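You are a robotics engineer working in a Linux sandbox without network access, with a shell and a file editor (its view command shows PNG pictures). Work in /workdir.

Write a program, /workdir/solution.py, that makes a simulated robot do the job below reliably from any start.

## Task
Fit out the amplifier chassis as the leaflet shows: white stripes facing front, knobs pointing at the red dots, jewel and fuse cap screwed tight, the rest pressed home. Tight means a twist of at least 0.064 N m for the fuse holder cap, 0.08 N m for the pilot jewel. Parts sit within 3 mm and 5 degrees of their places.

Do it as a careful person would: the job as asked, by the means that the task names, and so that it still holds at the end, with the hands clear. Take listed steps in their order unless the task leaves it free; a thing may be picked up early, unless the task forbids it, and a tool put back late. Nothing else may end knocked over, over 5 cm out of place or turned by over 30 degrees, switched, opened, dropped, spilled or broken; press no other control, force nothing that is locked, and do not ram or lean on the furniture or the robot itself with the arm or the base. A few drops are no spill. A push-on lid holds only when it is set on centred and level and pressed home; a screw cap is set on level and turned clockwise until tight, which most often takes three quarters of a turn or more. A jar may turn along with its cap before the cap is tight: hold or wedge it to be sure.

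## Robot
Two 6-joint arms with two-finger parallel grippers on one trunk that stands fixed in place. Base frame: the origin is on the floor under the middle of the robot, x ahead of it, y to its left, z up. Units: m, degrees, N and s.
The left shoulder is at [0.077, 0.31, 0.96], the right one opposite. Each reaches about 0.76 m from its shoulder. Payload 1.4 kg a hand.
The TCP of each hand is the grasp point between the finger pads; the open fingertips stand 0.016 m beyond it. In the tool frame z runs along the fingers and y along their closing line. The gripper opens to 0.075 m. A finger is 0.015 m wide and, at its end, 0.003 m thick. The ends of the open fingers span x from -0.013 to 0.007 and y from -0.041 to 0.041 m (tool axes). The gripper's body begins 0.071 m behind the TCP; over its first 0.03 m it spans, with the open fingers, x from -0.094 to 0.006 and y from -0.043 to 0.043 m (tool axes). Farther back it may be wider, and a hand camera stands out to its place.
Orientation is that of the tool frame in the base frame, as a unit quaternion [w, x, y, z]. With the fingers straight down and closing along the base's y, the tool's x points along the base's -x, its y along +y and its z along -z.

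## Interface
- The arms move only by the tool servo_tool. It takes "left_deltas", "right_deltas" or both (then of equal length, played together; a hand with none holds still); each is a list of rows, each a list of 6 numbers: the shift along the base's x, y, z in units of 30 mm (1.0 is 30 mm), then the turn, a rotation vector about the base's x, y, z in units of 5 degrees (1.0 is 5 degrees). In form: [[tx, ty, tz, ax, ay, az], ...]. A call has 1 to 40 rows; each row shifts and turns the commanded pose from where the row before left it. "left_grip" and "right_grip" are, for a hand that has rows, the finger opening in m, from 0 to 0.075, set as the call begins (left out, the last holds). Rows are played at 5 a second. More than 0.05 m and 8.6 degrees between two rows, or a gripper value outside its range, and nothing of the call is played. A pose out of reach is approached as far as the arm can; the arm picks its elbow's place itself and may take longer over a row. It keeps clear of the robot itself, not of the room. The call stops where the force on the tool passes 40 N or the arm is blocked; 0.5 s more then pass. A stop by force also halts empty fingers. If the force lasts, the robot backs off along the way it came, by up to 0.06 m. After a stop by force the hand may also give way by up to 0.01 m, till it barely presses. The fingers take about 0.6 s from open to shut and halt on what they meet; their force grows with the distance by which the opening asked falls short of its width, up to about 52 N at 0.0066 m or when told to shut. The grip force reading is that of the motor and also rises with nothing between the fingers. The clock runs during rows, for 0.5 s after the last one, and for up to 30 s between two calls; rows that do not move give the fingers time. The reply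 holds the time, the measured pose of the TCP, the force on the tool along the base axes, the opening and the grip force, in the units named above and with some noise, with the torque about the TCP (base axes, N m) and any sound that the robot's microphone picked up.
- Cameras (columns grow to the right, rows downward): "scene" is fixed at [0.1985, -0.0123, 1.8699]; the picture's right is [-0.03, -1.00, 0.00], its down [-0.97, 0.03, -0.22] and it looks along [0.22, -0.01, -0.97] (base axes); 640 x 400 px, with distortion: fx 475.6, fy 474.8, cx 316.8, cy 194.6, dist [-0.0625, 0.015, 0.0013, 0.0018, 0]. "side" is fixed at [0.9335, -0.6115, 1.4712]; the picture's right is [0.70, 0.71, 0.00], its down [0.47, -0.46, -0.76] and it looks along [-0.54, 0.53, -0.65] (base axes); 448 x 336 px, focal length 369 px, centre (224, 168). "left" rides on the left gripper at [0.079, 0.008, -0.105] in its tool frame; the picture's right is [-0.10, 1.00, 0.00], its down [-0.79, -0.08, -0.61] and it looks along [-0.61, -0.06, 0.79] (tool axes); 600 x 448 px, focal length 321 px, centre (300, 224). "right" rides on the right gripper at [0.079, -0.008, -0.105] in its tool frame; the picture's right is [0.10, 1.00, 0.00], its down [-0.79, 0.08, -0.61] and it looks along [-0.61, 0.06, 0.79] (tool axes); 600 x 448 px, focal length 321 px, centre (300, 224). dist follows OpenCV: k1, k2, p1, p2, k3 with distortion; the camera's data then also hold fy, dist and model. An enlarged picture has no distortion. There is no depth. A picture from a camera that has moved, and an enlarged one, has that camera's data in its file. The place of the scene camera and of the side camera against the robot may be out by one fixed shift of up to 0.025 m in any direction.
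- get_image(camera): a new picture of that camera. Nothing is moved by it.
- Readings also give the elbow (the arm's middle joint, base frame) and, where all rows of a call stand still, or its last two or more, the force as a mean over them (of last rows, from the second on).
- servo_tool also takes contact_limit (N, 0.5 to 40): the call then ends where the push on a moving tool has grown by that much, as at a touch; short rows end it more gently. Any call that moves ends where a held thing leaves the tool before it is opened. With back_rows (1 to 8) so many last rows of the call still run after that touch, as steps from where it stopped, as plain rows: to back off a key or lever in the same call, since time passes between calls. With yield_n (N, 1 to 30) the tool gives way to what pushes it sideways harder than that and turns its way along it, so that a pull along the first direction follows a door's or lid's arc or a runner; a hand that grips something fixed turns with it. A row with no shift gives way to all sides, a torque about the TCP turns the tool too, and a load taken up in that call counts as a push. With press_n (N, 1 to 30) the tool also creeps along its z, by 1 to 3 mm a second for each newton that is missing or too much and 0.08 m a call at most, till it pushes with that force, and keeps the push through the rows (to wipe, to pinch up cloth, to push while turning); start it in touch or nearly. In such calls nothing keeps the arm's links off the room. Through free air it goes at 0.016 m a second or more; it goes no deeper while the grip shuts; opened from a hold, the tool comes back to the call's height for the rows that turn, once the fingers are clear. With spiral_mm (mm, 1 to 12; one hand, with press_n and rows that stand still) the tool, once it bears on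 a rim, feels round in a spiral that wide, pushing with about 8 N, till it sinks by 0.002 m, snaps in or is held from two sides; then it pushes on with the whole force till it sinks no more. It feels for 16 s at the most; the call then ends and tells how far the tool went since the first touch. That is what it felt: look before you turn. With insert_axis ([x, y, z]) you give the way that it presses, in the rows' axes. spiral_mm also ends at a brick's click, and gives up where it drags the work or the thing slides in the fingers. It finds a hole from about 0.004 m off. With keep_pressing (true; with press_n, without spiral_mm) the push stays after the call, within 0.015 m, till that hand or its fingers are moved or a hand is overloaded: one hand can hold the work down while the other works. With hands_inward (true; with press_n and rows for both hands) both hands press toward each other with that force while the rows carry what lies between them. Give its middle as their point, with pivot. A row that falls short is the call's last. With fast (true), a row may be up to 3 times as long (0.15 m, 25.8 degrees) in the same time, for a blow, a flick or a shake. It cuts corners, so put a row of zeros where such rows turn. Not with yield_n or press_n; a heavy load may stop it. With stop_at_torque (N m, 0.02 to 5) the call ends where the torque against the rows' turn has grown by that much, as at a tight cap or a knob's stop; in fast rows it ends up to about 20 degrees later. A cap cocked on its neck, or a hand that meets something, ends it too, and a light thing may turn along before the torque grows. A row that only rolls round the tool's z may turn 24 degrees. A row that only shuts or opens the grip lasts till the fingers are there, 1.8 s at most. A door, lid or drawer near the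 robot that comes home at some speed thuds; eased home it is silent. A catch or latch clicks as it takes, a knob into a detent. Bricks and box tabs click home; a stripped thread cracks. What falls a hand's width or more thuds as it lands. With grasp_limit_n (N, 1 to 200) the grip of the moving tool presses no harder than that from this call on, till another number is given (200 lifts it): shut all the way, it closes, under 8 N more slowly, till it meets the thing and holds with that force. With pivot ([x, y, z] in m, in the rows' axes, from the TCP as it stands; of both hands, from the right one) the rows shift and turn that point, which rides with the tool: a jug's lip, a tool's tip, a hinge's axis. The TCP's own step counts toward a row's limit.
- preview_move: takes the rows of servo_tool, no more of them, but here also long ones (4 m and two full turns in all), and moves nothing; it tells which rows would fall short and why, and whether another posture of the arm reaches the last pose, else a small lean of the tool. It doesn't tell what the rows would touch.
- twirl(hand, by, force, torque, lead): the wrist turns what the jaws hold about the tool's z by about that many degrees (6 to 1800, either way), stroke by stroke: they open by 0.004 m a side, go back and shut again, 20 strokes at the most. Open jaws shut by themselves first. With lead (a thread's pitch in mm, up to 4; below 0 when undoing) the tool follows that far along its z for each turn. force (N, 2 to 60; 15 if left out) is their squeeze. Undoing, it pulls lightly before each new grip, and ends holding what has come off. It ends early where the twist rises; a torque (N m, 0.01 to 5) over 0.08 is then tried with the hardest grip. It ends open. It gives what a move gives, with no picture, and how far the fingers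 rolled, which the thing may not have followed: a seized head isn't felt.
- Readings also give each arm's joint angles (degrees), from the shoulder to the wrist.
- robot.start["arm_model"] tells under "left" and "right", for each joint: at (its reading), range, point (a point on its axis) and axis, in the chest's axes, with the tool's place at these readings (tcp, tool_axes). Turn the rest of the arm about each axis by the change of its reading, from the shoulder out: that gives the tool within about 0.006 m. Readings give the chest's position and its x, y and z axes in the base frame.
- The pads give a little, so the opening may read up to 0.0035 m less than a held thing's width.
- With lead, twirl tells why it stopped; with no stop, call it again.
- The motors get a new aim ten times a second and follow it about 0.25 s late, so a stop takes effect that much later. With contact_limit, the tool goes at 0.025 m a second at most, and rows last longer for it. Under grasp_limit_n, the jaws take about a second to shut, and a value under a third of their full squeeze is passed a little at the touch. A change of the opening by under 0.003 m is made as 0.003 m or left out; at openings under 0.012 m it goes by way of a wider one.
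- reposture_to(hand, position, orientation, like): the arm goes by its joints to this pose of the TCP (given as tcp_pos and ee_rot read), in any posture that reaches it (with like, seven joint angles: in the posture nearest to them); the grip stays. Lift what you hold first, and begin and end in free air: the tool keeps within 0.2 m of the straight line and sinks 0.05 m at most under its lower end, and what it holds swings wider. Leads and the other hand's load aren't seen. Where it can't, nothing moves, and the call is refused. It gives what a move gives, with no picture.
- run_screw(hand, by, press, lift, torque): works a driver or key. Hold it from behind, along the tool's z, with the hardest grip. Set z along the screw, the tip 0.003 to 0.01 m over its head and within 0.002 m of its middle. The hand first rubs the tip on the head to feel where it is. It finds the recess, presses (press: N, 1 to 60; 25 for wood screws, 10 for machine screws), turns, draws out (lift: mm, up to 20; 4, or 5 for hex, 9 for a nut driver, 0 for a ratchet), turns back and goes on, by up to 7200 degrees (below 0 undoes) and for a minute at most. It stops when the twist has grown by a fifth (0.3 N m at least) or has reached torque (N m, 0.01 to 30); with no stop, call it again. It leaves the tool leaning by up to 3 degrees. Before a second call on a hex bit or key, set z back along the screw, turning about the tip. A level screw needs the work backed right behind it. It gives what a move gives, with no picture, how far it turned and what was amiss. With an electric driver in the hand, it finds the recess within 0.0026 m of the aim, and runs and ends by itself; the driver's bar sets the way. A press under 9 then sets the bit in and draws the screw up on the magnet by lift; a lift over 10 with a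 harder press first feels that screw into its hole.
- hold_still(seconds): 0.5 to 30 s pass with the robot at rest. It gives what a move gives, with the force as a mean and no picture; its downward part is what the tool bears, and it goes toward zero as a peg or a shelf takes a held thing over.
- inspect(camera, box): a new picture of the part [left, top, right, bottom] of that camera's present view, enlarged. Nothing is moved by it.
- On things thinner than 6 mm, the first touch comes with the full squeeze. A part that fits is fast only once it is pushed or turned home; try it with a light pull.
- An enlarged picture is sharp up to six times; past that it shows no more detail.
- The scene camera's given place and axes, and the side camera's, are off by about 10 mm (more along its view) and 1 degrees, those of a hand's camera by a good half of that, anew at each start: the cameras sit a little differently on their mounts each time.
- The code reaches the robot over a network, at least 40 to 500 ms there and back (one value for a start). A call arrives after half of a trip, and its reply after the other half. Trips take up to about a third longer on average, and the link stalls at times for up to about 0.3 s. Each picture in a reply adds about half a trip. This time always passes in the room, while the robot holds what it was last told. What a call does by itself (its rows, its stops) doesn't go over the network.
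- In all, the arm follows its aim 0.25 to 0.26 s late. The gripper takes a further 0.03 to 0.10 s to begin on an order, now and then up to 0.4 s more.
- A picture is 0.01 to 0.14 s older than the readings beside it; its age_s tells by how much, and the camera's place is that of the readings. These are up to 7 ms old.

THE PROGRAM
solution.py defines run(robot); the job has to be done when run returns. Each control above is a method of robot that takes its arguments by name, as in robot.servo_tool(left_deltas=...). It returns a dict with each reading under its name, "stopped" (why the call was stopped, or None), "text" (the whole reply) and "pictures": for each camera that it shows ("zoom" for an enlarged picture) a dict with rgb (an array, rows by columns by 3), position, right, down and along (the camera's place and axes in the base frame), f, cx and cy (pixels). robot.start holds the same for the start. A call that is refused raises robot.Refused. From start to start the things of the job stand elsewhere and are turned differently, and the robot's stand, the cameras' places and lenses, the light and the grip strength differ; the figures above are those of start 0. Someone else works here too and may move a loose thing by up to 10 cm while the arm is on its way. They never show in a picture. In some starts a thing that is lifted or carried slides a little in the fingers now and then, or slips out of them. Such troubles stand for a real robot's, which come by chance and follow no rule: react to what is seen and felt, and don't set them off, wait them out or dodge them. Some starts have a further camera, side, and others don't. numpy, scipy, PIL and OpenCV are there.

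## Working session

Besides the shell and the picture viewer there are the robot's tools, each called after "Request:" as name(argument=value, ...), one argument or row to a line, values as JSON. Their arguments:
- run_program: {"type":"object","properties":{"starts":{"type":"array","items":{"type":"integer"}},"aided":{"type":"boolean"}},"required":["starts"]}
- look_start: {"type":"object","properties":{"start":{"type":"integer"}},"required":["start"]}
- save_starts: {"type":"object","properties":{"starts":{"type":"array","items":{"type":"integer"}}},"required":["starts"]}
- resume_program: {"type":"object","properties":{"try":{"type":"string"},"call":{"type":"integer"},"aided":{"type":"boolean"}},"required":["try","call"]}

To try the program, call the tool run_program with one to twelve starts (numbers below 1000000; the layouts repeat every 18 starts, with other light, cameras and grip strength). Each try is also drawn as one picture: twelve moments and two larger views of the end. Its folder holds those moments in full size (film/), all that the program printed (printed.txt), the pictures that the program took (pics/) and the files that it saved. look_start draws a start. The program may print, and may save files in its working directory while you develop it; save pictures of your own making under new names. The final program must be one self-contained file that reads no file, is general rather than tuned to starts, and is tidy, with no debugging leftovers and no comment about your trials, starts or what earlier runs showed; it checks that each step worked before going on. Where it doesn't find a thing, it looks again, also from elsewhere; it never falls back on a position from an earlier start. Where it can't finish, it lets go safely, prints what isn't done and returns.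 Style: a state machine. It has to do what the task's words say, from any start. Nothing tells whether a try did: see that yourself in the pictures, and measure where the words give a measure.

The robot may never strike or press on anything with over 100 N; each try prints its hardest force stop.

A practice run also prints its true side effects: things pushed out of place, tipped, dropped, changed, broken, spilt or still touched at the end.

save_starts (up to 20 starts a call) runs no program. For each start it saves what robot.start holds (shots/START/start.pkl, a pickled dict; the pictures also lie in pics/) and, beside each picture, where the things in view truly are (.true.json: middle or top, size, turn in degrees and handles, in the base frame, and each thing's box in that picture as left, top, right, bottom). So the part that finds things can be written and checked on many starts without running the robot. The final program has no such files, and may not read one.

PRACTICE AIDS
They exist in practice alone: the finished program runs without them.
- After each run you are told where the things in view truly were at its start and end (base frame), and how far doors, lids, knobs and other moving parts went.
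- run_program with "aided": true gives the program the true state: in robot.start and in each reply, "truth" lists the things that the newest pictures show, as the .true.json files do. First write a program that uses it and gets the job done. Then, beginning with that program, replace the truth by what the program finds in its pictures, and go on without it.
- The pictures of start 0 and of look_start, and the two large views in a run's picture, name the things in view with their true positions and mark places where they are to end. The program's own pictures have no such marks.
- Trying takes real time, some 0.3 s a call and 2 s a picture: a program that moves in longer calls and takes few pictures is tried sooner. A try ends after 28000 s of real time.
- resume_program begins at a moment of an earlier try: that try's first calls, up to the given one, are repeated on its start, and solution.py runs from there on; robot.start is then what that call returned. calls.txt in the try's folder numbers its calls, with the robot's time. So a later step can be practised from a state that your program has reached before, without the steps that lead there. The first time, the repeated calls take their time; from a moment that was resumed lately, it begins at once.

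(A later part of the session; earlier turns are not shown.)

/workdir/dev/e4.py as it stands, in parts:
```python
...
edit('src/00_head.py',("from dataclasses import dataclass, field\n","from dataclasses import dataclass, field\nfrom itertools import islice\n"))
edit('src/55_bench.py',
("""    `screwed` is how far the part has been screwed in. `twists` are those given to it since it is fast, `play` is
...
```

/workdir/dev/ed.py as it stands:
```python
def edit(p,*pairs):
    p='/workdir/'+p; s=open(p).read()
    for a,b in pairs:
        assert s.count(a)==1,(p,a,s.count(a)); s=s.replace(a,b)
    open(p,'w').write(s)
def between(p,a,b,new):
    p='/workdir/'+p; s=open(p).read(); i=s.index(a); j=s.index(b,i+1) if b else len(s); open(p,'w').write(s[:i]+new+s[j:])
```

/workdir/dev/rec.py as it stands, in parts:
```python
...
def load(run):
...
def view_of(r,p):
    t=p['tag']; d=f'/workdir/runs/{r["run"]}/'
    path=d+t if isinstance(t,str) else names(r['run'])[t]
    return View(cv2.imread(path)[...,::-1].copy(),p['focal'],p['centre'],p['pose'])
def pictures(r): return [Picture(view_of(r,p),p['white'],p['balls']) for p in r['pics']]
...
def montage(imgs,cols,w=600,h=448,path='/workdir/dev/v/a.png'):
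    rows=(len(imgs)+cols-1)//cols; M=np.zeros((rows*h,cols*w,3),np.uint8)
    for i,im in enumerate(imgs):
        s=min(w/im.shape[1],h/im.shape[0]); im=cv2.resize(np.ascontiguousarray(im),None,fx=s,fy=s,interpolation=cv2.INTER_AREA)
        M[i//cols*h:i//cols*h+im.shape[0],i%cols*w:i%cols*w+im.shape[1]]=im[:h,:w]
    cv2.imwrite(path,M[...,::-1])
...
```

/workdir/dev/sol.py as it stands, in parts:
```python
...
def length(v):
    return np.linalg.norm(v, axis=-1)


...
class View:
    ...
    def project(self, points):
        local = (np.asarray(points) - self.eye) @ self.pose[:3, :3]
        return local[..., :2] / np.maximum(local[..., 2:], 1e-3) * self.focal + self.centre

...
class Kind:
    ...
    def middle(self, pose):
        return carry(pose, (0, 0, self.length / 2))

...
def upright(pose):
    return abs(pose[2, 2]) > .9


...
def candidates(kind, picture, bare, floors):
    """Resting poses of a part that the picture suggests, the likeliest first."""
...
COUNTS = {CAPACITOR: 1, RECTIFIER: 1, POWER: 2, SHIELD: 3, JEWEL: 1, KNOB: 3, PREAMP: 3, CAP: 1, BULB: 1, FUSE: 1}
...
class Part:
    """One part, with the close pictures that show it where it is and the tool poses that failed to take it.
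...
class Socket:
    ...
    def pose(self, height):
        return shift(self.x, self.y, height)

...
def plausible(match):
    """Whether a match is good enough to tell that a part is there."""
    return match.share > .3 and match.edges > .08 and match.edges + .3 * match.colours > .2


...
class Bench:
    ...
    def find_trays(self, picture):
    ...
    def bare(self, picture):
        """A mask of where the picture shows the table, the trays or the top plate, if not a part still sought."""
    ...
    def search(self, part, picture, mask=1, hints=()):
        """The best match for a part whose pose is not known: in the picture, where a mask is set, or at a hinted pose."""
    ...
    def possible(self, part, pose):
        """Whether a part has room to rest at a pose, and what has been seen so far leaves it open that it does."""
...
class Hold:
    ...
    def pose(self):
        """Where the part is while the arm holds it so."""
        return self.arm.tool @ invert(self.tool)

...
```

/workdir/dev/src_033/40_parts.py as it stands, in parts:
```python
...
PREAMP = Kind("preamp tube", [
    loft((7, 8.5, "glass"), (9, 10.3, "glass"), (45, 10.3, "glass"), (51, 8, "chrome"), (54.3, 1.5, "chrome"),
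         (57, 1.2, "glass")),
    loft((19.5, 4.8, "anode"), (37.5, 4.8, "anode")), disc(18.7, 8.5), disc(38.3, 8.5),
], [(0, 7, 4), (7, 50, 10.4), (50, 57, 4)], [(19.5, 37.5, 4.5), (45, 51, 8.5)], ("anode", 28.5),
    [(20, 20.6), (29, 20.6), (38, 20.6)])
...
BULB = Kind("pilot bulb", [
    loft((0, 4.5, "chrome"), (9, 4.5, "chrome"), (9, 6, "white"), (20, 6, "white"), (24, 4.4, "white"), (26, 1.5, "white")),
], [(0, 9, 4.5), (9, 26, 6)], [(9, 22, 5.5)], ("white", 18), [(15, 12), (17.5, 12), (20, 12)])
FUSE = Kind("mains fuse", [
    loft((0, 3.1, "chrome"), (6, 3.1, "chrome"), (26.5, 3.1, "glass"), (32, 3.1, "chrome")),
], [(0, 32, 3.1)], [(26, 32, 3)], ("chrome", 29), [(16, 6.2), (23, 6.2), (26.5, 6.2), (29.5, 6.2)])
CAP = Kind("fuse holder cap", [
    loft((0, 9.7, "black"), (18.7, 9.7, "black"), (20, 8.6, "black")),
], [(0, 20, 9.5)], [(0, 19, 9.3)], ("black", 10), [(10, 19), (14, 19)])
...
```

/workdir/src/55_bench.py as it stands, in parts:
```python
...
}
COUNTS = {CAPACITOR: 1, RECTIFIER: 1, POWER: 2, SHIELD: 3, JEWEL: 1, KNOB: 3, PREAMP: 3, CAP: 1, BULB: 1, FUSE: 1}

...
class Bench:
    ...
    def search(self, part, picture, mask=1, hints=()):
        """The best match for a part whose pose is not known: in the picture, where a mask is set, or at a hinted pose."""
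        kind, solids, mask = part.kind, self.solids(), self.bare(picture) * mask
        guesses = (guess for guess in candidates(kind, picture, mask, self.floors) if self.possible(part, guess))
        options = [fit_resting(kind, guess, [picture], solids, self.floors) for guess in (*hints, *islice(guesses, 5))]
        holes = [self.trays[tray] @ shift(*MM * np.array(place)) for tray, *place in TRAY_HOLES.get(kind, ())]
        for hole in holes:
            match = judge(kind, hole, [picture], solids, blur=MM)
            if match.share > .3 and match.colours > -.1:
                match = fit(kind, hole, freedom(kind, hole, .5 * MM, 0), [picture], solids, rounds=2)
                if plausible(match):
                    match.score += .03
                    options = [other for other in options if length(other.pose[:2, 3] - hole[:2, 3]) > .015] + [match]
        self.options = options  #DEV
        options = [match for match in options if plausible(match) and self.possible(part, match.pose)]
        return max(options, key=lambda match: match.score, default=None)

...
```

```bash
cd /workdir/dev; export OMP_NUM_THREADS=1 OPENBLAS_NUM_THREADS=1; cat > fu.py <<'E'
from rec import *
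for run in [os.path.basename(p) for p in sorted(glob.glob('/workdir/runs/03[0-4]_*'))]:
    try: R=load(run)
    except Exception: continue
    out=[]
    for name in ('fuse','bulb'):
        rs=[r for r in R if r['name']=='search' and name in r['K'].name and 'cap' not in r['K'].name]
        if not rs: continue
        r=rs[0]; m=r['match']
        ts=[t for t in r['truths'] if t['name']==r['K'].name] if r['truths'] else []
        if m is None: out.append(name+' none'); continue
        d=length(r['K'].middle(m['pose'])-ts[0]['p'])*1e3 if ts else -1
        out.append(f"{name} e{m['edges']:.2f} c{m['colours']:.2f} s{m['score']:.3f} d{d:.0f} up{m['pose'][2,2]:.0f}")
    print(run,' | '.join(out))
E
python3 fu.py | cut -c1-150; sed -n '/^def judge/,/^def fit(/p' /workdir/src/45_sight.py
```

```text
030_start36 fuse e0.47 c0.11 s0.051 d0 up1 | bulb e0.62 c0.97 s0.073 d0 up1
030_start39 fuse e0.19 c0.67 s0.040 d1 up1 | bulb e0.58 c0.95 s0.066 d1 up1
030_start41 fuse e0.31 c0.21 s0.043 d0 up1 | bulb e0.59 c0.93 s0.069 d0 up1
030_start46 fuse e0.49 c0.55 s0.057 d0 up1 | bulb e0.63 c0.98 s0.076 d0 up1
030_start50 fuse e0.40 c0.22 s0.050 d0 up1 | bulb e0.58 c0.97 s0.072 d0 up1
030_start53 fuse e0.48 c0.23 s0.055 d-1 up1 | bulb e0.60 c0.97 s0.076 d-1 up1
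031_start2 fuse e0.48 c-0.02 s0.051 d1 up1 | bulb e0.63 c0.97 s0.073 d0 up1
031_start37 fuse e0.40 c0.04 s0.048 d1 up1 | bulb e0.59 c0.92 s0.071 d1 up1
031_start38 fuse e0.46 c0.15 s0.051 d-1 up1 | bulb e0.61 c0.96 s0.070 d1 up1
031_start43 fuse e0.46 c0.19 s0.052 d0 up1 | bulb e0.60 c0.83 s0.070 d1 up1
031_start51 fuse e0.52 c0.21 s0.053 d1 up1 | bulb e0.61 c0.96 s0.071 d0 up1
031_start57 fuse e0.48 c0.04 s0.051 d0 up1 | bulb e0.61 c0.96 s0.071 d0 up1
031_start64 fuse e0.51 c0.24 s0.052 d1 up1 | bulb e0.60 c0.90 s0.069 d1 up1
032_start2 fuse e0.48 c-0.02 s0.051 d1 up1 | bulb e0.63 c0.98 s0.073 d0 up1
032_start40 fuse e0.38 c0.21 s0.047 d0 up1 | bulb e0.62 c0.99 s0.072 d0 up1
032_start42 fuse e0.52 c0.08 s0.054 d1 up1 | bulb e0.61 c0.98 s0.074 d0 up1
032_start44 fuse e0.48 c0.12 s0.057 d1 up1 | bulb e0.57 c0.93 s0.080 d0 up1
032_start45 fuse e0.47 c0.04 s0.050 d0 up1 | bulb e0.61 c0.95 s0.070 d0 up1
032_start47 fuse e0.63 c0.81 s0.052 d0 up1 | bulb e0.62 c0.96 s0.067 d0 up1
032_start48 fuse e0.53 c-0.03 s0.052 d1 up1 | bulb e0.64 c0.92 s0.071 d0 up1
033_start42 fuse e0.53 c0.08 s0.055 d1 up1 | bulb e0.62 c0.98 s0.074 d0 up1
033_start48 fuse e0.53 c-0.03 s0.052 d1 up1 | bulb e0.64 c0.92 s0.071 d0 up1
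033_start49 fuse e0.48 c0.35 s0.060 d1 up1 | bulb e0.60 c0.97 s0.083 d1 up1
033_start52 fuse e0.47 c-0.03 s0.053 d0 up1 | bulb e0.64 c0.91 s0.077 d0 up1
033_start54 fuse e0.39 c0.14 s0.049 d1 up1 | bulb e0.60 c0.98 s0.072 d1 up1
033_start68 fuse e0.45 c0.19 s0.050 d0 up1 | bulb e0.61 c0.95 s0.072 d0 up1
034_start100 fuse e0.48 c0.27 s0.053 d1 up1 | bulb e0.54 c0.90 s0.069 d0 up1
034_start101 fuse e0.57 c0.39 s0.055 d1 up1 | bulb e0.58 c0.96 s0.070 d1 up1
034_start102 fuse e0.50 c0.34 s0.052 d0 up1 | bulb e0.59 c0.96 s0.069 d1 up1
034_start103 fuse e0.53 c0.35 s0.054 d0 up1 | bulb e0.62 c0.99 s0.071 d0 up1
034_start104 fuse e0.46 c0.00 s0.053 d1 up1 | bulb e0.59 c0.96 s0.078 d1 up1
034_start105 fuse e0.47 c0.31 s0.050 d0 up1 | bulb e0.61 c0.97 s0.069 d0 up1
034_start106 fuse e0.36 c0.28 s0.046 d0 up1 | bulb e0.62 c0.96 s0.071 d0 up1
034_start107 fuse e0.51 c0.13 s0.054 d-1 up1 | bulb e0.61 c0.96 s0.073 d0 up1
034_start108 fuse e0.44 c0.14 s0.050 d1 up1 | bulb e0.56 c0.85 s0.066 d1 up1
034_start109 fuse e0.21 c0.02 s0.040 d1 up1 | bulb e0.48 c0.87 s0.066 d1 up1
034_start110 fuse e0.30 c0.22 s0.045 d1 up1 | bulb e0.58 c0.96 s0.070 d1 up1
034_start111 fuse e0.38 c0.26 s0.051 d0 up1 | bulb e0.63 c0.95 s0.078 d0 up1
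def judge(kind, pose, pictures, solids=(), colour=100.0, blur=.3 * MM):
    looks = [Look(picture, kind, pose, solids) for picture in pictures]
    edges = sum(look.edge_support(pose[None], blur)[0] for look in looks)
    colours = sum(look.colour_support(pose[None])[0] for look in looks)
    return Match(pose, edges + colour * colours, edges / max(sum(look.span for look in looks), 1e-6),
                 colours / max(sum(look.area for look in looks), 1e-9), max(look.share for look in looks))


def upright(pose):
    return abs(pose[2, 2]) > .9


def level(points, floors):
    """The height of what lies under each point: the table or one of these boxes."""
    heights = np.full(points.shape[:-1], TABLE)
    for floor in floors:
        over = (np.abs((points - floor.pose[:3, 3]) @ floor.pose[:3, :2]) < floor.half[:2] - 1.5 * MM).all(-1)
        heights[over] = np.maximum(heights[over], floor.pose[2, 3] + floor.half[2])
    return heights


def lowered(kind, poses, floors):
    """The poses, lowered or raised till the part touches what lies under it."""
    axis = poses[..., None, None, :3, 2]
    across = unit(np.cross(axis, (1e-6, 0, 1)))
    angles = np.array([-50, -25, 0, 25, 50])[:, None] * DEG
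    under = np.cos(angles) * np.cross(axis, across) + np.sin(angles) * across
    points = poses[..., None, None, :3, 3] + axis * kind.profile[:, None, :1] + under * kind.profile[:, None, 1:]
    return shift(z=(level(points, floors) - points[..., 2]).max((-1, -2))) @ poses


def freedom(kind, pose, distance, angle):
    """The ways in which a resting part may be off a pose, for `fit`."""
    rows = [(distance, 0, 0, 0, 0, 0), (0, distance, 0, 0, 0, 0)]
    if not upright(pose):
        rows.append((0, 0, 0, *unit(np.cross(pose[:3, 2], UP)) * angle * (1.3 if kind is SHIELD else .2)))
    if not upright(pose) or kind is KNOB:
        rows.append((0, 0, 0, 0, 0, angle))
    return rows


def rough_scores(kind, poses, picture, bare):
    """Colour support of many poses at once, where the mask `bare` is set, regardless of what hides what."""
    areas = length(kind.faces[:, 3:6])
    faces = kind.faces[np.searchsorted(np.cumsum(areas), (np.arange(144) + .5) * areas.sum() / 144)]
    rays = unit(carry(invert(poses), picture.view.eye))
    scores = np.zeros(len(poses))
    for material in np.unique(faces[:, 6]):
        own = faces[faces[:, 6] == material]
        odds = picture.read(cv2.blur(picture.odds(NAMES[int(material)]) * bare, (3, 3)), carry(poses, own[:, :3]))
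        scores += (odds * np.maximum(rays @ unit(own[:, 3:6]).T, 0)).sum(1)
    return scores


def stances(kind, step=15):
    """The ways in which a part can come to rest, at all headings that make a difference."""
    yaws = turn(2, np.arange(0, 360, step) * DEG)
    if kind is KNOB:
        return np.concatenate(yaws @ turn(0, [0, KNOB_TILT, -KNOB_TILT, np.pi])[:, None])
    return np.concatenate([yaws[:1], yaws @ turn(1, 90 * DEG)])


def candidates(kind, picture, bare, floors):
    """Resting poses of a part that the picture suggests, the likeliest first."""
    view, (material, height) = picture.view, kind.mark
    scale = view.focal / view.depth(view.on_level(view.size / 2, TABLE))
    marks = cv2.GaussianBlur(np.maximum(picture.odds(material), 0) * bare, (0, 0), .5 * kind.radius * scale)
    step = max(1, round(.3 * kind.radius * scale))
    coarse = marks[::step, ::step]
    order = np.argsort(-coarse.ravel())[:320]
    pixels = step * np.c_[order % coarse.shape[1], order // coarse.shape[1]][coarse.ravel()[order] > .08]
    if not len(pixels):
        return
    poses = []
    for stance in stances(kind):
        rise = max(stance[2, 2] * height * MM, kind.radius)
        ground = level(view.on_level(pixels, TRAY + rise), floors)
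        spots = view.on_level(pixels, ground[:, None] + rise)
        poses.append(shift(*spots.T) @ stance @ shift(z=-height * MM))
    poses = np.concatenate(poses)
    poses = poses[np.argsort(-rough_scores(kind, poses, picture, bare))[:4000]]
    middles = kind.middle(poses)
    while len(poses):
        yield poses[0]
        turned = (np.abs(poses[:, :3, 2] @ poses[0, :3, 2]) < .7) & (kind is not KNOB)
        others = turned | (length(middles - middles[0]) > max(kind.length / 2, 1.5 * kind.radius))
        poses, middles = poses[others], middles[others]


def fit_resting(kind, guess, pictures, solids, floors):
    """Fits a part that stands or lies on something, trying it also the other ways round."""
    def rest(poses):
        return lowered(kind, poses, floors)

    def fitted(pose):
        return fit(kind, pose, freedom(kind, pose, 4 * MM, 10 * DEG), pictures, solids, rest)

    matches = [fitted(guess)]
    if kind is KNOB:
        poses = rest(shift(*kind.middle(matches[0].pose)) @ stances(kind, 20) @ shift(z=-kind.length / 2))
        for alike in np.split(poses, 4):
            matches.append(fitted(max(alike, key=lambda pose: judge(kind, pose, pictures, solids, blur=MM).score)))
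    elif kind is SHIELD or not upright(guess):
        matches.append(fitted(kind.flipped(matches[0].pose)))
    matches.sort(key=lambda match: -match.score)
    return matches[kind is SHIELD and not upright(guess) and wrong_way_round(matches[0].pose, pictures, solids)]


def wall(pose, eye, radius, heights, angles):
    """A grid of points on the wall of a part, at angles from where that faces the eye; and those angles in its frame."""
    x, y, _ = carry(invert(pose), eye)
    angles = np.arctan2(y, x) + angles
    points = np.broadcast_arrays(radius * np.cos(angles), radius * np.sin(angles), heights[:, None])
    return carry(pose, np.stack(points, -1)), angles


def wrong_way_round(pose, pictures, solids):
    """Whether the bead that runs round a shield near its open end shows at the other end instead."""
    evidence = 0
    for picture in pictures:
        view = picture.view
        points = wall(pose, view.eye, SHIELD.radius, np.linspace(0, SHIELD.length, 125), np.linspace(-50, 50, 21) * DEG)[0]
        grey = np.log(picture.read(cv2.GaussianBlur(view.rgb.mean(-1, np.float32), (0, 0), .7), points) + 10)
        ripples = np.abs(grey[:-6] + grey[6:] - 2 * grey[3:-3])
        beads = points[[18, -19]]
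        seen = view.shows(view.project(beads), 8) & ~hidden(beads.reshape(-1, 3), view.eye, solids, picture.balls).reshape(2, -1)
        seen = seen.all(0) & (abs(unit(view.eye - SHIELD.middle(pose)) @ pose[:3, 2]) < .93)
        if seen.sum() > 8:
            foot, top = (np.median(rows[11:22, seen].max(0)) + .02 for rows in (ripples, ripples[::-1]))
            evidence += np.log(top / foot)
    trace(f"  bead {-evidence:.1f}") if len(pictures) > 1 else 0  #DEV
    return bool(evidence > .6)


def stripe_turn(kind, pose, picture, solids):
    """The turn about its axis that a part has beyond its pose, going by its white stripe; None if that does not show."""
    foot, top, radius = MM * np.array(STRIPES[kind])
    step = .5 * DEG
    points, angles = wall(pose, picture.view.eye, radius, np.linspace(foot, top, 15), np.arange(-160, 161) * step)
    whiteness = np.median(np.log(picture.read(picture.view.rgb, points).min(-1) + 8.0), 0)
    rise, width = whiteness[10:] - whiteness[:-10], round(STRIPE_WIDTH / radius / step)
    response = np.minimum(rise[:-width], -rise[width:])
    response[hidden(points[7], picture.view.eye, solids, picture.balls)[5 + width // 2:][:len(response)]] = 0
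    places = np.arange(len(response))
    weights = np.maximum(response - .5 * response.max(), 0) * (np.abs(places - np.argmax(response)) < 12)
    trace(f"  stripe {response.max():.2f} at {(np.argmax(response) + 5 + width / 2 - 160) / 2:.1f}")  #DEV
    if response.max() < .4:
        return None
    return wrap(angles[0] + (np.average(places, weights=weights) + 5 + width / 2) * step - np.pi)
```

```bash
cd /workdir/dev; export OMP_NUM_THREADS=1 OPENBLAS_NUM_THREADS=1; python3 - <<'E'
from ed import *
edit('src/55_bench.py',("match.colours > -.1:","match.colours > -.25:"))
E
cd /workdir; python3 dev/build.py log.py; cd dev; time python3 as1.py '034' 2>&1 | tail -20 | cut -c1-200; time python3 mock.py 20 28 2>&1 | tail -8 | cut -c1-200
```

```text
2526 lines
034_start101 tube shield at [-256. -371.  -32.] d=[2. 3. 5.] dtilt=-5 (true 69)
034_start102 preamp tube at [-200. -268.  -14.] d=[  63. -571.   35.] dtilt=-90 (true 90)
034_start102 fuse holder cap at [-193.  430.  -48.] d=[  1. 699. -16.] dtilt=89 (true 0)
034_start104 tube shield at [  63. -303.  -38.] d=[-4.  2.  7.] dtilt=10 (true 90)
034_start109 mains fuse at [  71. -367.  -55.] d=[ 193. -122.  -18.] dtilt=90 (true 0)
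034_start111 tube shield at [  53. -366.  -34.] d=[ 3. -1. -5.] dtilt=-19 (true 87)
12 maps, cpu 27.874281811833328
20 done 17 t=1838 calls 982 cpu 44 calibrate:75 survey:139 choose:3 pick:260 seat:728 inspect:45 fasten:296 tick_off:0 put_down:48 screw:234
28 done 17 t=1984 calls 1053 cpu 58 calibrate:73 survey:167 choose:3 pick:325 put_down:98 seat:728 inspect:57 fasten:279 tick_off:0 drag:19 screw:224
real	2m53.310s
user	5m29.693s
sys	0m10.096s

real	0m59.535s
user	1m36.957s
sys	0m6.555s
```

```bash
cd /workdir; cat src/58_hold.py
```

```text
# ---------------------------------------------------------------------------------------------
# Handling a part
# ---------------------------------------------------------------------------------------------

STANDOFF = .05
LIFT = .035
HOVER = .021
SCREW_GRIP, SCREW_TORQUE = 30, .11
# A search for a hole: a spiral, wider along the arm, where its joints stick more, and the offsets for each attempt.
SPIRAL = MM * np.pad(np.linspace((2, 1), (5.5, 4.5), 30) * np.sin(np.arange(30)[:, None] * np.pi / 3 + (np.pi / 2, 0)), [(2, 2), (0, 0)])
OFFSETS = .45 * MM * np.sqrt(np.arange(18))[:, None] * np.sin(np.arange(18)[:, None] * 2.4 + (np.pi / 2, 0))
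OFFSETS = OFFSETS.reshape(3, 6, 2).swapaxes(0, 1)


@dataclass
class Hold:
    """An arm and the pose of its tool in the frame of a part, which is that wide between the fingers."""
    arm: Arm
    part: Part
    tool: np.ndarray
    width: float
    slack: np.ndarray = 0.0

    @property
    def pose(self):
        """Where the part is while the arm holds it so."""
        return self.arm.tool @ invert(self.tool)

    @property
    def load(self):
        return carry_balls(invert(self.tool), self.part.kind.balls)

    @property
    def slant(self):
        """The angle between the fingers and the part's axis."""
        return np.arccos(np.clip(-self.tool[2, 2], -1, 1))

    @property
    def loaded(self):
        """Whether the fingers are shut on anything."""
        return self.arm.opening == 0 and self.arm.width > min(self.width / 3, 4 * MM)

    @property
    def gripping(self):
        """Whether they are shut on something of the right width."""
        return self.loaded and -4 * MM < self.arm.width - self.width < 3 * MM

    def centre(self):
        """Takes the part to lie midway between the fingers."""
        inner = invert(self.tool)
        axis, middle = inner[:3, 2], carry(inner, (POINTER_MIDDLE * (self.part.kind is KNOB), 0, 0))
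        self.tool = invert(advance(inner, np.r_[0, -middle[1], 0, np.cross(axis, unit(axis * (1, 0, 1)))]))

    def angles(self, poses):
        """The motor angles that hold the part at these poses."""
        return self.arm.model.motor_angles(poses @ self.tool)

    def opening(self, pose, solids):
        """The opening that leaves the fingers as much room from the part at a pose as from what is round it."""
        margins = np.array([12, 10, 8, 6, 4.5, 3]) * MM
        room = clearance(carry_balls(pose @ self.tool, finger_balls(self.width + margins)), solids)
        return min(self.width + margins[np.argmax(np.minimum(room, margins / 2))], .075)

    def close_in(self, pose, force=200):
        """Brings the open fingers round the part at a pose and shuts them."""
        tool = pose @ self.tool
        self.part.failures.append(tool)
        if self.part.kind is FUSE and not upright(pose):
            tool = shift(z=-2.5 * MM) @ tool  # so thin a part is taken with the fingertips on the ground
        self.arm.approach(tool, tool[:3, 2], (.036, .023, .011, 0))
        if self.arm.settle(tool) < 4 * MM:
            self.arm.grip(0, force)
        trace(f"  grip {self.arm.width / MM:.1f} of {self.width / MM:.1f} off", (gap(tool, self.arm.tool) / np.repeat([MM, DEG], 3)).round(1))  #DEV
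        if not self.gripping:
            raise Trouble("the fingers missed the part")
        self.part.failures.pop()

    def lift(self, height):
        """Raises the hand; tells whether the part came along."""
        start = self.arm.tool
        self.arm.glide(shift(z=height) @ start)
        return self.arm.tool[2, 3] > start[2, 3] + 8 * MM and self.loaded

    def carry_to(self, pose, solids):
        """Takes the part to a pose, if possible along a low arch, from which it would not fall far."""
        arm, goal, along = self.arm, self.angles(pose), np.linspace(0, 1, 13)[:, None]
        poses = arm.model.tool(arm.q + along * (goal - arm.q)) @ invert(self.tool)
        middles = self.part.kind.middle(poses)
        straighten = middles[0] + along * (middles[-1] - middles[0]) - middles
        bulges = [np.sqrt(4 * along * (1 - along)) * (x, 0, z) for z in np.arange(.015, .14, .02) for x in (0, -.05, .05, -.1)]
        arm.move(goal, solids, self.load, preferred=[self.angles(shift(*(straighten + bulge).T) @ poses)[1:-1] for bulge in bulges])

    def let_go(self, solids):
        if self.arm.opening == 0:
            self.width = max(self.width, self.arm.width + MM)
        self.arm.grip(max(self.opening(self.pose, solids), self.arm.opening))
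        self.arm.glide(self.arm.tool @ shift(z=-STANDOFF), .09)

    def bear(self, poses, forces, **options):
        """Leads the part through poses while it bears with these forces on whatever it meets."""
        rows = zip(self.angles(poses), np.broadcast_to(forces, (len(poses), 3)), poses[:, :3, 3])
        aims = [q + self.slack + self.arm.give(q, force, point) for q, force, point in rows]
        self.arm.play(self.arm.steps_through(aims), **options)

    def axes(self, pose):
        """Level directions at a pose: away from the arm's base, and across that."""
        out = unit((pose - self.arm.model.base)[:3, 3] * (1, 1, 0))
        return out, np.cross(UP, out)

    def feel(self, rim, offsets):
        """Rubs the part lightly on the rim of a hole, in a spiral round each offset in turn, till it drops."""
        self.slack = self.arm.approach(rim @ self.tool, -UP, (.013, .007, .0035))
        for offset in offsets:
            places = (offset + SPIRAL) @ np.array(self.axes(rim))
            self.bear(shift(*places.T) @ rim, np.outer(np.minimum(np.arange(len(places)) * .75, 1.5), -UP))
            off = gap(rim, self.pose)
            trace("    rubbed", (offset / MM).round(1), (off[:3] / MM).round(1))  #DEV
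            if off[2] < -2.5 * MM or length(off[:2]) > 4 * MM:
                break

    def sink(self, seat):
        """Wriggles the part down toward its seat, bearing harder where it sticks."""
        across = self.axes(seat)[1]
        for force in (1.5, 4, 8):
            last = np.inf
            while MM < (height := self.pose[2, 3] - seat[2, 3]) < last - .5 * MM:
                last, step = height, np.clip(height / 6, MM, 3 * MM)
                places = (self.pose[:3, 3] + seat[:3, 3] + UP * height) / 2 - np.outer([1, 2, 3], UP * step)
                self.bear(frame(seat[:3, :3], places), np.outer([.4, -.4, 0], across) - UP * force)
                trace(f"    sink {force} N", (self.pose[:3, 3] - seat[:3, 3] * (1, 1, 0)).round(4) / MM)  #DEV
            if np.isfinite(last):
                self.bear(np.array([self.pose] * 2), 0)  # the arm bends under the push, and reads too low till that ends
                trace("    eased", (self.pose[:3, 3] - seat[:3, 3] * (1, 1, 0)).round(4) / MM)  #DEV

    def swing(self, pose, start, end, force=0.0, **options):
        """Turns the hand about the axis of the part at a pose, from one angle to another, bearing down on it."""
        turns = np.linspace(start, end, int(abs(end - start) / (8 * DEG)) + 2)[1:]
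        self.bear(pose @ turn(2, turns), -UP * force, **options)

    def twist(self, angle):
        """Turns the part in its socket by just that angle."""
        pose, start, end = self.part.pose, 0, angle
        for _ in range(3):
            if abs(end - start) > .6 * DEG:
                self.swing(pose, start, end, 1)
                start, end = end, end + wrap(heading(pose) + angle - heading(self.pose))
                trace(f"    twist left {(end - start) / DEG:.1f}")  #DEV
        self.part.pose = pose @ turn(2, angle)

    def resists(self, pose, stroke):
        """Turns the part on till its twist rises; tells whether it did so at once."""
        try:
            self.swing(pose, 0, stroke, 2, stop_at_torque=SCREW_TORQUE)
        except Stopped as stop:
            trace(f"    stopped at {wrap(heading(self.pose) - heading(pose)) / DEG:.0f}", stop)  #DEV
            return "torque" in str(stop) and abs(wrap(heading(self.pose) - heading(pose))) < 25 * DEG
        return False

    def press(self, forces=(16, 21, 26, 31, 36, 41)):
        """Pushes the part down, harder each time; tells whether it snapped in."""
        q, foot, snaps = self.arm.q, self.pose[:3, 3], self.arm.snaps
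        for force in forces:
            try:
                self.arm.shove(q, force, foot)
            except Stopped as stop:  #DEV
                trace("    stopped", stop)  #DEV
                break  #DEV
            except Stopped:
                break
            trace(f"    pressed z {self.pose[2, 3] / MM:.1f}")  #DEV
            if self.arm.snaps > snaps:
                break
        return self.arm.snaps > snaps

    def stays_put(self):
        """Whether the part stands a light pull; it is set back down in any case."""
        pose, self.slack = self.pose, 0.0
        self.bear(np.array([pose] * 3), UP * 4)
        rise = self.pose[2, 3] - pose[2, 3]
        self.bear(np.array([pose] * 3), -UP * 2)
        trace(f"    pull rise {rise / MM:.1f}")  #DEV
        return rise < 3 * MM and self.gripping
```

```bash
cd /workdir; cat src/30_room.py | sed -n 55,108p; cd dev; python3 - <<'E'
from rec import *
for run in [os.path.basename(p) for p in sorted(glob.glob('/workdir/runs/03[0-4]_*'))]:
    try: R=load(run)
    except Exception: continue
    rs=[r for r in R if r['name']=='search' and r['truths']]
    if not rs: continue
    T=rs[0]['truths']; t=min(T,key=lambda t:t['p'][0])
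    if t['p'][0]<-.235: print(run,t['name'],(t['p']*1e3).round(),t['tilt'])
E
```

```text
            if (lowest < end).all() and (highest > start).all():
                near = np.flatnonzero((low[2] < end[2]) & (low[1] < end[1]) & (high[1] > start[1])
                                      & (low[0] < end[0]) & (high[0] > start[0]))
                least[near] = np.minimum(least[near], solid.distance(flat[near, :3]) - flat[near, 3])
    return least.reshape(balls.shape[:-1]).min(-1, initial=horizon)


def carry_balls(poses, balls):
    centres = carry(poses, balls[..., :3])
    return np.concatenate([centres, np.broadcast_to(balls[..., 3:], centres.shape[:-1] + (1,))], -1)


# Balls that fill a finger (y from its pad outwards) and the rest of the hand, in the tool's frame.
FINGER = MM * np.array([(x, radius, z, radius) for z, radius, row in [
    (14.5, 1.5, (5.5, 1, -3.5)), (11, 2, (5, -7)), (7, 2.5, (4.5, -3, -10)), (-1, 3.5, (3.5, -7, -17)),
    (-11, 5, (2, -12, -25)), (-23, 7, (0, -17, -34)), (-38, 11, (-4, -26, -48)), (-55, 14, (-7, -32, -57, -82)),
] for x in row])
KNUCKLES = MM * np.array([(x, y, -73, 19) for x in (-9, -34, -59, -83) for y in (-26, 0, 26)])
BODY = np.vstack([KNUCKLES, MM * np.array([
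    (-44, 0, -105, 35), (-44, 0, -135, 35), (-44, 0, -166, 44), (5, 0, -122, 15), (30, 0, -125, 15),
    (56, 0, -128, 15), (88, 0, -128, 26), (80, 0, -112, 21)])])
FINGERTIP = 16 * MM


def finger_balls(opening):
    finger = FINGER + np.multiply.outer(opening, [(0, .5, 0, 0)])
    return np.concatenate([finger, finger * (1, -1, 1, 1)], -2)


def arm_balls(base, q):
    """Balls along the upper arm, the forearm and the wrist."""
    _, upper, fore, pitch, *_ = link_frames(q)
    rows = [(upper, (.09, .18), .06), (fore, (0, .06, .12, .18), .055), (pitch, (0, .06), .05)]
    return np.concatenate([carry_balls(base @ link, np.array([(0, 0, z, radius) for z in heights]))
                           for link, heights, radius in rows], -2)


# The chassis: where its sockets are, how high they stand and how wide they are.
OCTAL_SOCKETS = [(60, 50), (60, -12), (60, -74), (-12, 125)]
NOVAL_SOCKETS = [(-2, 20), (-2, -43), (-2, -106)]
SHAFTS = [(-62, -12), (-62, -74), (-62, -136)]
PILOT, FUSE_HOLDER = (-62, 75), (-68, 150)
TABLE_TOP = Solid.box((-275, -700, -200), (250, 700, -58))
PLATE = Solid.box((-100, -180, -58), (100, 180, 0))
LEAFLET = Solid.box((0, -215, 0), (100, 215, 400), shift(.128, 0, TABLE) @ turn(1, 15 * DEG))
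FITTINGS = [Solid.box((27, 93, 0), (97, 173, 62)), Solid.box((33, -174, 0), (91, -117, 50))] + [
    Solid.cylinder(shift(x * MM, y * MM), radius * MM, 0, height * MM) for places, radius, height in [
        (OCTAL_SOCKETS, 17, 12.5), (NOVAL_SOCKETS, 11.2, 9), (SHAFTS, 4, 14), ([PILOT], 8, 10), ([FUSE_HOLDER], 7, 10),
    ] for x, y in places]
CHASSIS = [TABLE_TOP, PLATE, LEAFLET] + FITTINGS
# The beam that carries the arms, in the robot's frame, with the room that the robot keeps from it.
BEAM = Solid.box((-100, -430, 760), (180, 430, 875))


030_start36 preamp tube [-246.  402.  -48.] 90
030_start39 preamp tube [-249.  397.  -48.] 90
030_start41 preamp tube [-253.  296.  -48.] 90
030_start46 preamp tube [-246.  308.  -48.] 90
030_start53 preamp tube [-253.  237.  -48.] 90
031_start37 preamp tube [-249.  335.  -48.] 90
031_start51 preamp tube [-261.  377.  -48.] 90
031_start57 preamp tube [-249.  397.  -48.] 90
031_start64 preamp tube [-246.  308.  -48.] 90
032_start40 tube shield [-239. -416.  -44.] 90
032_start42 preamp tube [-265.  246.  -48.] 90
032_start47 tube shield [-258. -374.  -37.] 69
032_start48 preamp tube [-263.  303.  -48.] 90
033_start42 preamp tube [-265.  246.  -48.] 90
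033_start48 preamp tube [-263.  303.  -48.] 90
033_start49 preamp tube [-260.  253.  -48.] 90
033_start54 preamp tube [-246.  402.  -48.] 90
034_start100 preamp tube [-246.  308.  -48.] 90
034_start101 tube shield [-258. -374.  -37.] 69
034_start102 preamp tube [-263.  303.  -48.] 90
034_start103 preamp tube [-260.  253.  -48.] 90
034_start105 preamp tube [-261.  377.  -48.] 90
034_start107 preamp tube [-253.  237.  -48.] 90
034_start108 preamp tube [-246.  402.  -48.] 90
034_start109 preamp tube [-249.  335.  -48.] 90
034_start111 preamp tube [-249.  397.  -48.] 90
```

```bash
cd /workdir/dev; export OMP_NUM_THREADS=1 OPENBLAS_NUM_THREADS=1; cat > as0.py <<'E'
from rec import *
import time
run=sys.argv[1]; R=load(run); S=[r for r in R if r['name']=='search']; r=S[0]; P=pictures(r)[0]
B=Bench(); B.find_trays(P); B.first=P
n=int(sys.argv[2])
for rr,p in zip(S[:n],B.parts): p.pose=rr['match'] and rr['match']['pose']
k=B.parts[n].kind
print([(t['name'],(t['p']*1e3).round().tolist(),t['tilt']) for t in r['truths'] if t['name']==k.name])
m=S[n]['match']; print('live',m and ((k.middle(m['pose'])*1e3).round(),round(m['edges'],2),round(m['colours'],2)))
t0=time.process_time(); B.search(Part(k),P); print(k.name,time.process_time()-t0)
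for o in B.options: print('   ',(k.middle(o.pose)*1e3).round(),o.pose[2,2].round(2),round(o.score*1e3),round(o.edges,2),round(o.colours,2),round(o.share,2),plausible(o))
for g in islice(candidates(k,P,B.bare(P),B.floors),10): print((k.middle(g)*1e3).round(),g[2,2].round(1),B.possible(Part(k),g))
img=P.view.rgb.copy(); b=B.bare(P); img[b==0]=img[b==0]//2+np.uint8([0,0,60])
cv2.imwrite('/workdir/dev/v/a.png',img[...,::-1])
E
python3 as0.py 034_start102 13
```

```text
[('preamp tube', [-83.0, 429.0, -48.0], 90), ('preamp tube', [-193.0, 428.0, -48.0], 90), ('preamp tube', [-263.0, 303.0, -48.0], 90)]
live (array([-83., 429., -47.]), np.float64(0.27), np.float64(0.4))
preamp tube 1.1242891510000002
    [-86. 424. -48.] -0.0 74 0.18 0.32 0.88 True
    [-200. -268.  -14.] 1.0 97 0.3 0.55 1.0 True
    [-82. 425. -47.] 0.02 79 0.15 0.3 0.99 True
    [-89. 410. -30.] 1.0 46 0.09 0.27 0.94 False
    [-195. -270.  -32.] -0.0 42 0.08 0.19 1.0 False
[-78. 420. -48.] 0.0 True
[-196. -267.  -13.] 1.0 True
[-81. 426. -48.] 0.0 True
[-87. 411. -29.] 1.0 True
[-193. -268.  -32.] 0.0 True
[-193. -268.  -32.] 0.0 True
[-81. 426. -48.] 0.0 True
[ -79. -390.  -13.] 1.0 False
[ -65. -305.  -13.] 1.0 False
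[-138. -329.  -13.] 1.0 True
```

View /workdir/dev/v/a.png

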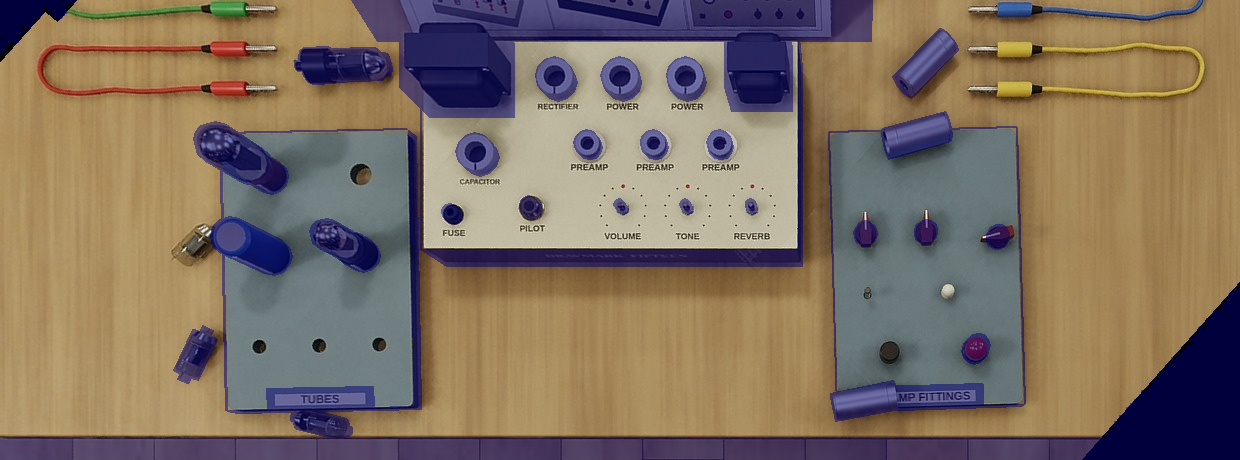

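```bash
cd /workdir/dev; export OMP_NUM_THREADS=1 OPENBLAS_NUM_THREADS=1; cat > fu.py <<'E'
from rec import *
from collections import defaultdict
D=defaultdict(list); W=[]
for run in [os.path.basename(p) for p in sorted(glob.glob('/workdir/runs/03[0-4]_*'))]:
    try: R=load(run)
    except Exception: continue
    for i,r in enumerate([r for r in R if r['name']=='search']):
        m=r['match']
        if not m or not r['truths']: continue
        ts=[t for t in r['truths'] if t['name']==r['K'].name]
        if len(ts)<COUNTS[r['K']]: continue
        d=min(length(r['K'].middle(m['pose'])-t['p']) for t in ts)*1e3
        if d<12: D[r['K'].name,bool(upright(m['pose']))].append((m['edges'],m['colours']))
        else: W.append(f"{run} #{r['n']} {r['K'].name} up{m['pose'][2,2]:.0f} e{m['edges']:.2f} c{m['colours']:.2f} d{d:.0f}")
for k,v in sorted(D.items()): print(k,len(v),np.percentile(v,[0,10,50],axis=0).T.round(2).tolist())
print(len(W)); print('\n'.join(W[:60]))
E
python3 fu.py | cut -c1-150
```

```text
('can capacitor', False) 2 [[0.38, 0.39, 0.42], [0.73, 0.74, 0.81]]
('can capacitor', True) 38 [[0.23, 0.25, 0.27], [0.76, 0.79, 0.82]]
('fuse holder cap', False) 8 [[0.4, 0.44, 0.49], [0.53, 0.53, 0.79]]
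('fuse holder cap', True) 39 [[0.42, 0.43, 0.47], [0.51, 0.81, 0.87]]
('mains fuse', False) 10 [[0.16, 0.19, 0.23], [0.23, 0.24, 0.87]]
('mains fuse', True) 35 [[0.19, 0.33, 0.47], [-0.03, -0.02, 0.19]]
('pilot bulb', False) 5 [[0.28, 0.34, 0.44], [0.08, 0.13, 0.54]]
('pilot bulb', True) 37 [[0.48, 0.57, 0.61], [0.83, 0.9, 0.96]]
('pilot jewel', False) 21 [[0.29, 0.33, 0.4], [0.17, 0.31, 0.75]]
('pilot jewel', True) 23 [[0.26, 0.27, 0.32], [0.64, 0.69, 0.73]]
('pointer knob', False) 6 [[0.25, 0.26, 0.3], [0.42, 0.43, 0.48]]
('pointer knob', True) 10 [[0.2, 0.2, 0.22], [0.78, 0.8, 0.87]]
('power tube', False) 63 [[0.12, 0.29, 0.35], [0.49, 0.53, 0.64]]
('power tube', True) 42 [[0.15, 0.18, 0.23], [0.44, 0.5, 0.61]]
('preamp tube', False) 147 [[0.12, 0.25, 0.33], [0.25, 0.38, 0.5]]
('preamp tube', True) 19 [[0.18, 0.19, 0.25], [0.43, 0.46, 0.59]]
('rectifier tube', False) 42 [[0.27, 0.31, 0.36], [0.53, 0.62, 0.68]]
('rectifier tube', True) 12 [[0.18, 0.19, 0.21], [0.48, 0.54, 0.56]]
('tube shield', False) 165 [[0.11, 0.19, 0.27], [0.42, 0.55, 0.67]]
('tube shield', True) 14 [[0.33, 0.34, 0.34], [0.23, 0.33, 0.34]]
203
030_start36 #510 tube shield up1 e0.15 c0.35 d15
030_start36 #523 tube shield up1 e0.18 c0.28 d243
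030_start36 #555 tube shield up0 e0.14 c0.29 d20
030_start36 #744 tube shield up1 e0.19 c0.28 d100
030_start36 #755 tube shield up-1 e0.10 c0.40 d41
030_start36 #773 tube shield up-1 e0.10 c0.39 d41
030_start36 #776 tube shield up0 e0.10 c0.94 d381
030_start36 #798 tube shield up-1 e0.11 c0.38 d41
030_start36 #801 tube shield up0 e0.12 c0.98 d596
030_start36 #808 tube shield up0 e0.09 c0.97 d591
030_start36 #815 tube shield up-0 e0.12 c0.98 d591
030_start36 #822 tube shield up-0 e0.11 c0.98 d590
030_start36 #829 tube shield up-0 e0.12 c0.98 d590
030_start36 #836 tube shield up0 e0.11 c0.96 d590
030_start36 #843 tube shield up-0 e0.11 c0.93 d593
030_start36 #850 tube shield up0 e0.13 c0.96 d588
030_start36 #857 tube shield up-0 e0.11 c0.97 d597
030_start36 #864 tube shield up0 e0.12 c0.97 d590
030_start36 #871 tube shield up-0 e0.12 c0.95 d588
030_start36 #878 tube shield up-0 e0.13 c0.97 d596
030_start36 #885 tube shield up-0 e0.11 c0.97 d595
030_start36 #892 tube shield up-0 e0.12 c0.96 d591
030_start46 #902 tube shield up0 e0.09 c0.57 d281
030_start46 #907 tube shield up-0 e0.10 c0.45 d367
030_start46 #912 tube shield up-0 e0.11 c0.97 d509
030_start46 #936 tube shield up-0 e0.11 c0.41 d304
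030_start46 #945 tube shield up-0 e0.10 c0.96 d493
030_start46 #969 tube shield up0 e0.10 c0.51 d283
030_start46 #974 tube shield up-0 e0.09 c0.53 d390
030_start46 #979 tube shield up-0 e0.10 c0.98 d511
030_start46 #1003 tube shield up-0 e0.14 c0.81 d302
030_start46 #1008 tube shield up0 e0.11 c0.58 d416
030_start46 #1013 tube shield up-0 e0.09 c0.94 d510
030_start46 #1037 tube shield up0 e0.09 c0.47 d281
030_start46 #1042 tube shield up0 e0.10 c0.58 d388
030_start46 #1068 tube shield up-0 e0.11 c0.77 d300
030_start46 #1073 tube shield up0 e0.22 c0.58 d467
031_start2 #157 mains fuse up0 e0.24 c0.56 d119
031_start2 #168 mains fuse up0 e0.17 c0.33 d114
031_start2 #179 mains fuse up0 e0.18 c0.33 d114
031_start2 #190 mains fuse up0 e0.18 c0.33 d114
031_start2 #201 mains fuse up1 e0.19 c0.61 d346
031_start2 #212 mains fuse up1 e0.16 c0.64 d277
031_start2 #215 mains fuse up-0 e0.22 c0.75 d360
031_start2 #226 mains fuse up-0 e0.33 c0.69 d119
031_start2 #237 mains fuse up0 e0.18 c0.33 d114
031_start2 #248 mains fuse up1 e0.20 c0.61 d346
031_start2 #259 mains fuse up1 e0.23 c0.69 d118
031_start2 #277 mains fuse up0 e0.25 c0.57 d123
031_start2 #288 mains fuse up1 e0.27 c0.61 d132
031_start2 #299 mains fuse up1 e0.25 c0.73 d123
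031_start2 #312 mains fuse up-0 e0.22 c0.75 d357
031_start2 #325 mains fuse up-0 e0.25 c0.57 d123
031_start2 #336 mains fuse up1 e0.27 c0.61 d132
031_start2 #347 mains fuse up1 e0.20 c0.62 d346
031_start2 #360 mains fuse up0 e0.24 c0.70 d360
031_start2 #371 mains fuse up0 e0.25 c0.57 d123
031_start2 #382 mains fuse up1 e0.26 c0.62 d132
031_start2 #393 mains fuse up1 e0.25 c0.74 d123
031_start2 #404 mains fuse up1 e0.20 c0.61 d346
```

```bash
cd /workdir/dev; export OMP_NUM_THREADS=1 OPENBLAS_NUM_THREADS=1; python3 - <<'E'
from ed import *
edit('src/55_bench.py',("KNOB: 3, PREAMP: 3, CAP: 1, BULB","KNOB: 3, CAP: 1, PREAMP: 3, BULB"))
E
cd ..; python3 dev/build.py log.py; cd dev; python3 - <<'E'
from rec import *
ims=[]
for run in ['034_start109','030_start39','034_start110','034_start104','034_start101','032_start47']:
    R=load(run); r=[r for r in R if r['name']=='search' and r['K'] is FUSE][0]; v=view_of(r,r['pics'][0])
    u,w=v.project(FUSE.middle(r['match']['pose'])).astype(int)
    ims.append(cv2.resize(v.rgb[w-40:w+40,u-40:u+40],None,fx=5,fy=5,interpolation=cv2.INTER_CUBIC))
montage(ims,3,400,400)
E
grep -n "FUSE = " -A4 /workdir/src/40_parts.py
```

```text
2526 lines
135:FUSE = Kind("mains fuse", [
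136-    loft((0, 3.1, "chrome"), (6, 3.1, "chrome"), (26.5, 3.1, "glass"), (32, 3.1, "chrome")),
137-], [(0, 32, 3.1)], [(26, 32, 3)], ("chrome", 29), [(16, 6.2), (23, 6.2), (26.5, 6.2), (29.5, 6.2)])
138-CAP = Kind("fuse holder cap", [
139-    loft((0, 9.7, "black"), (18.7, 9.7, "black"), (20, 8.6, "black")),
```

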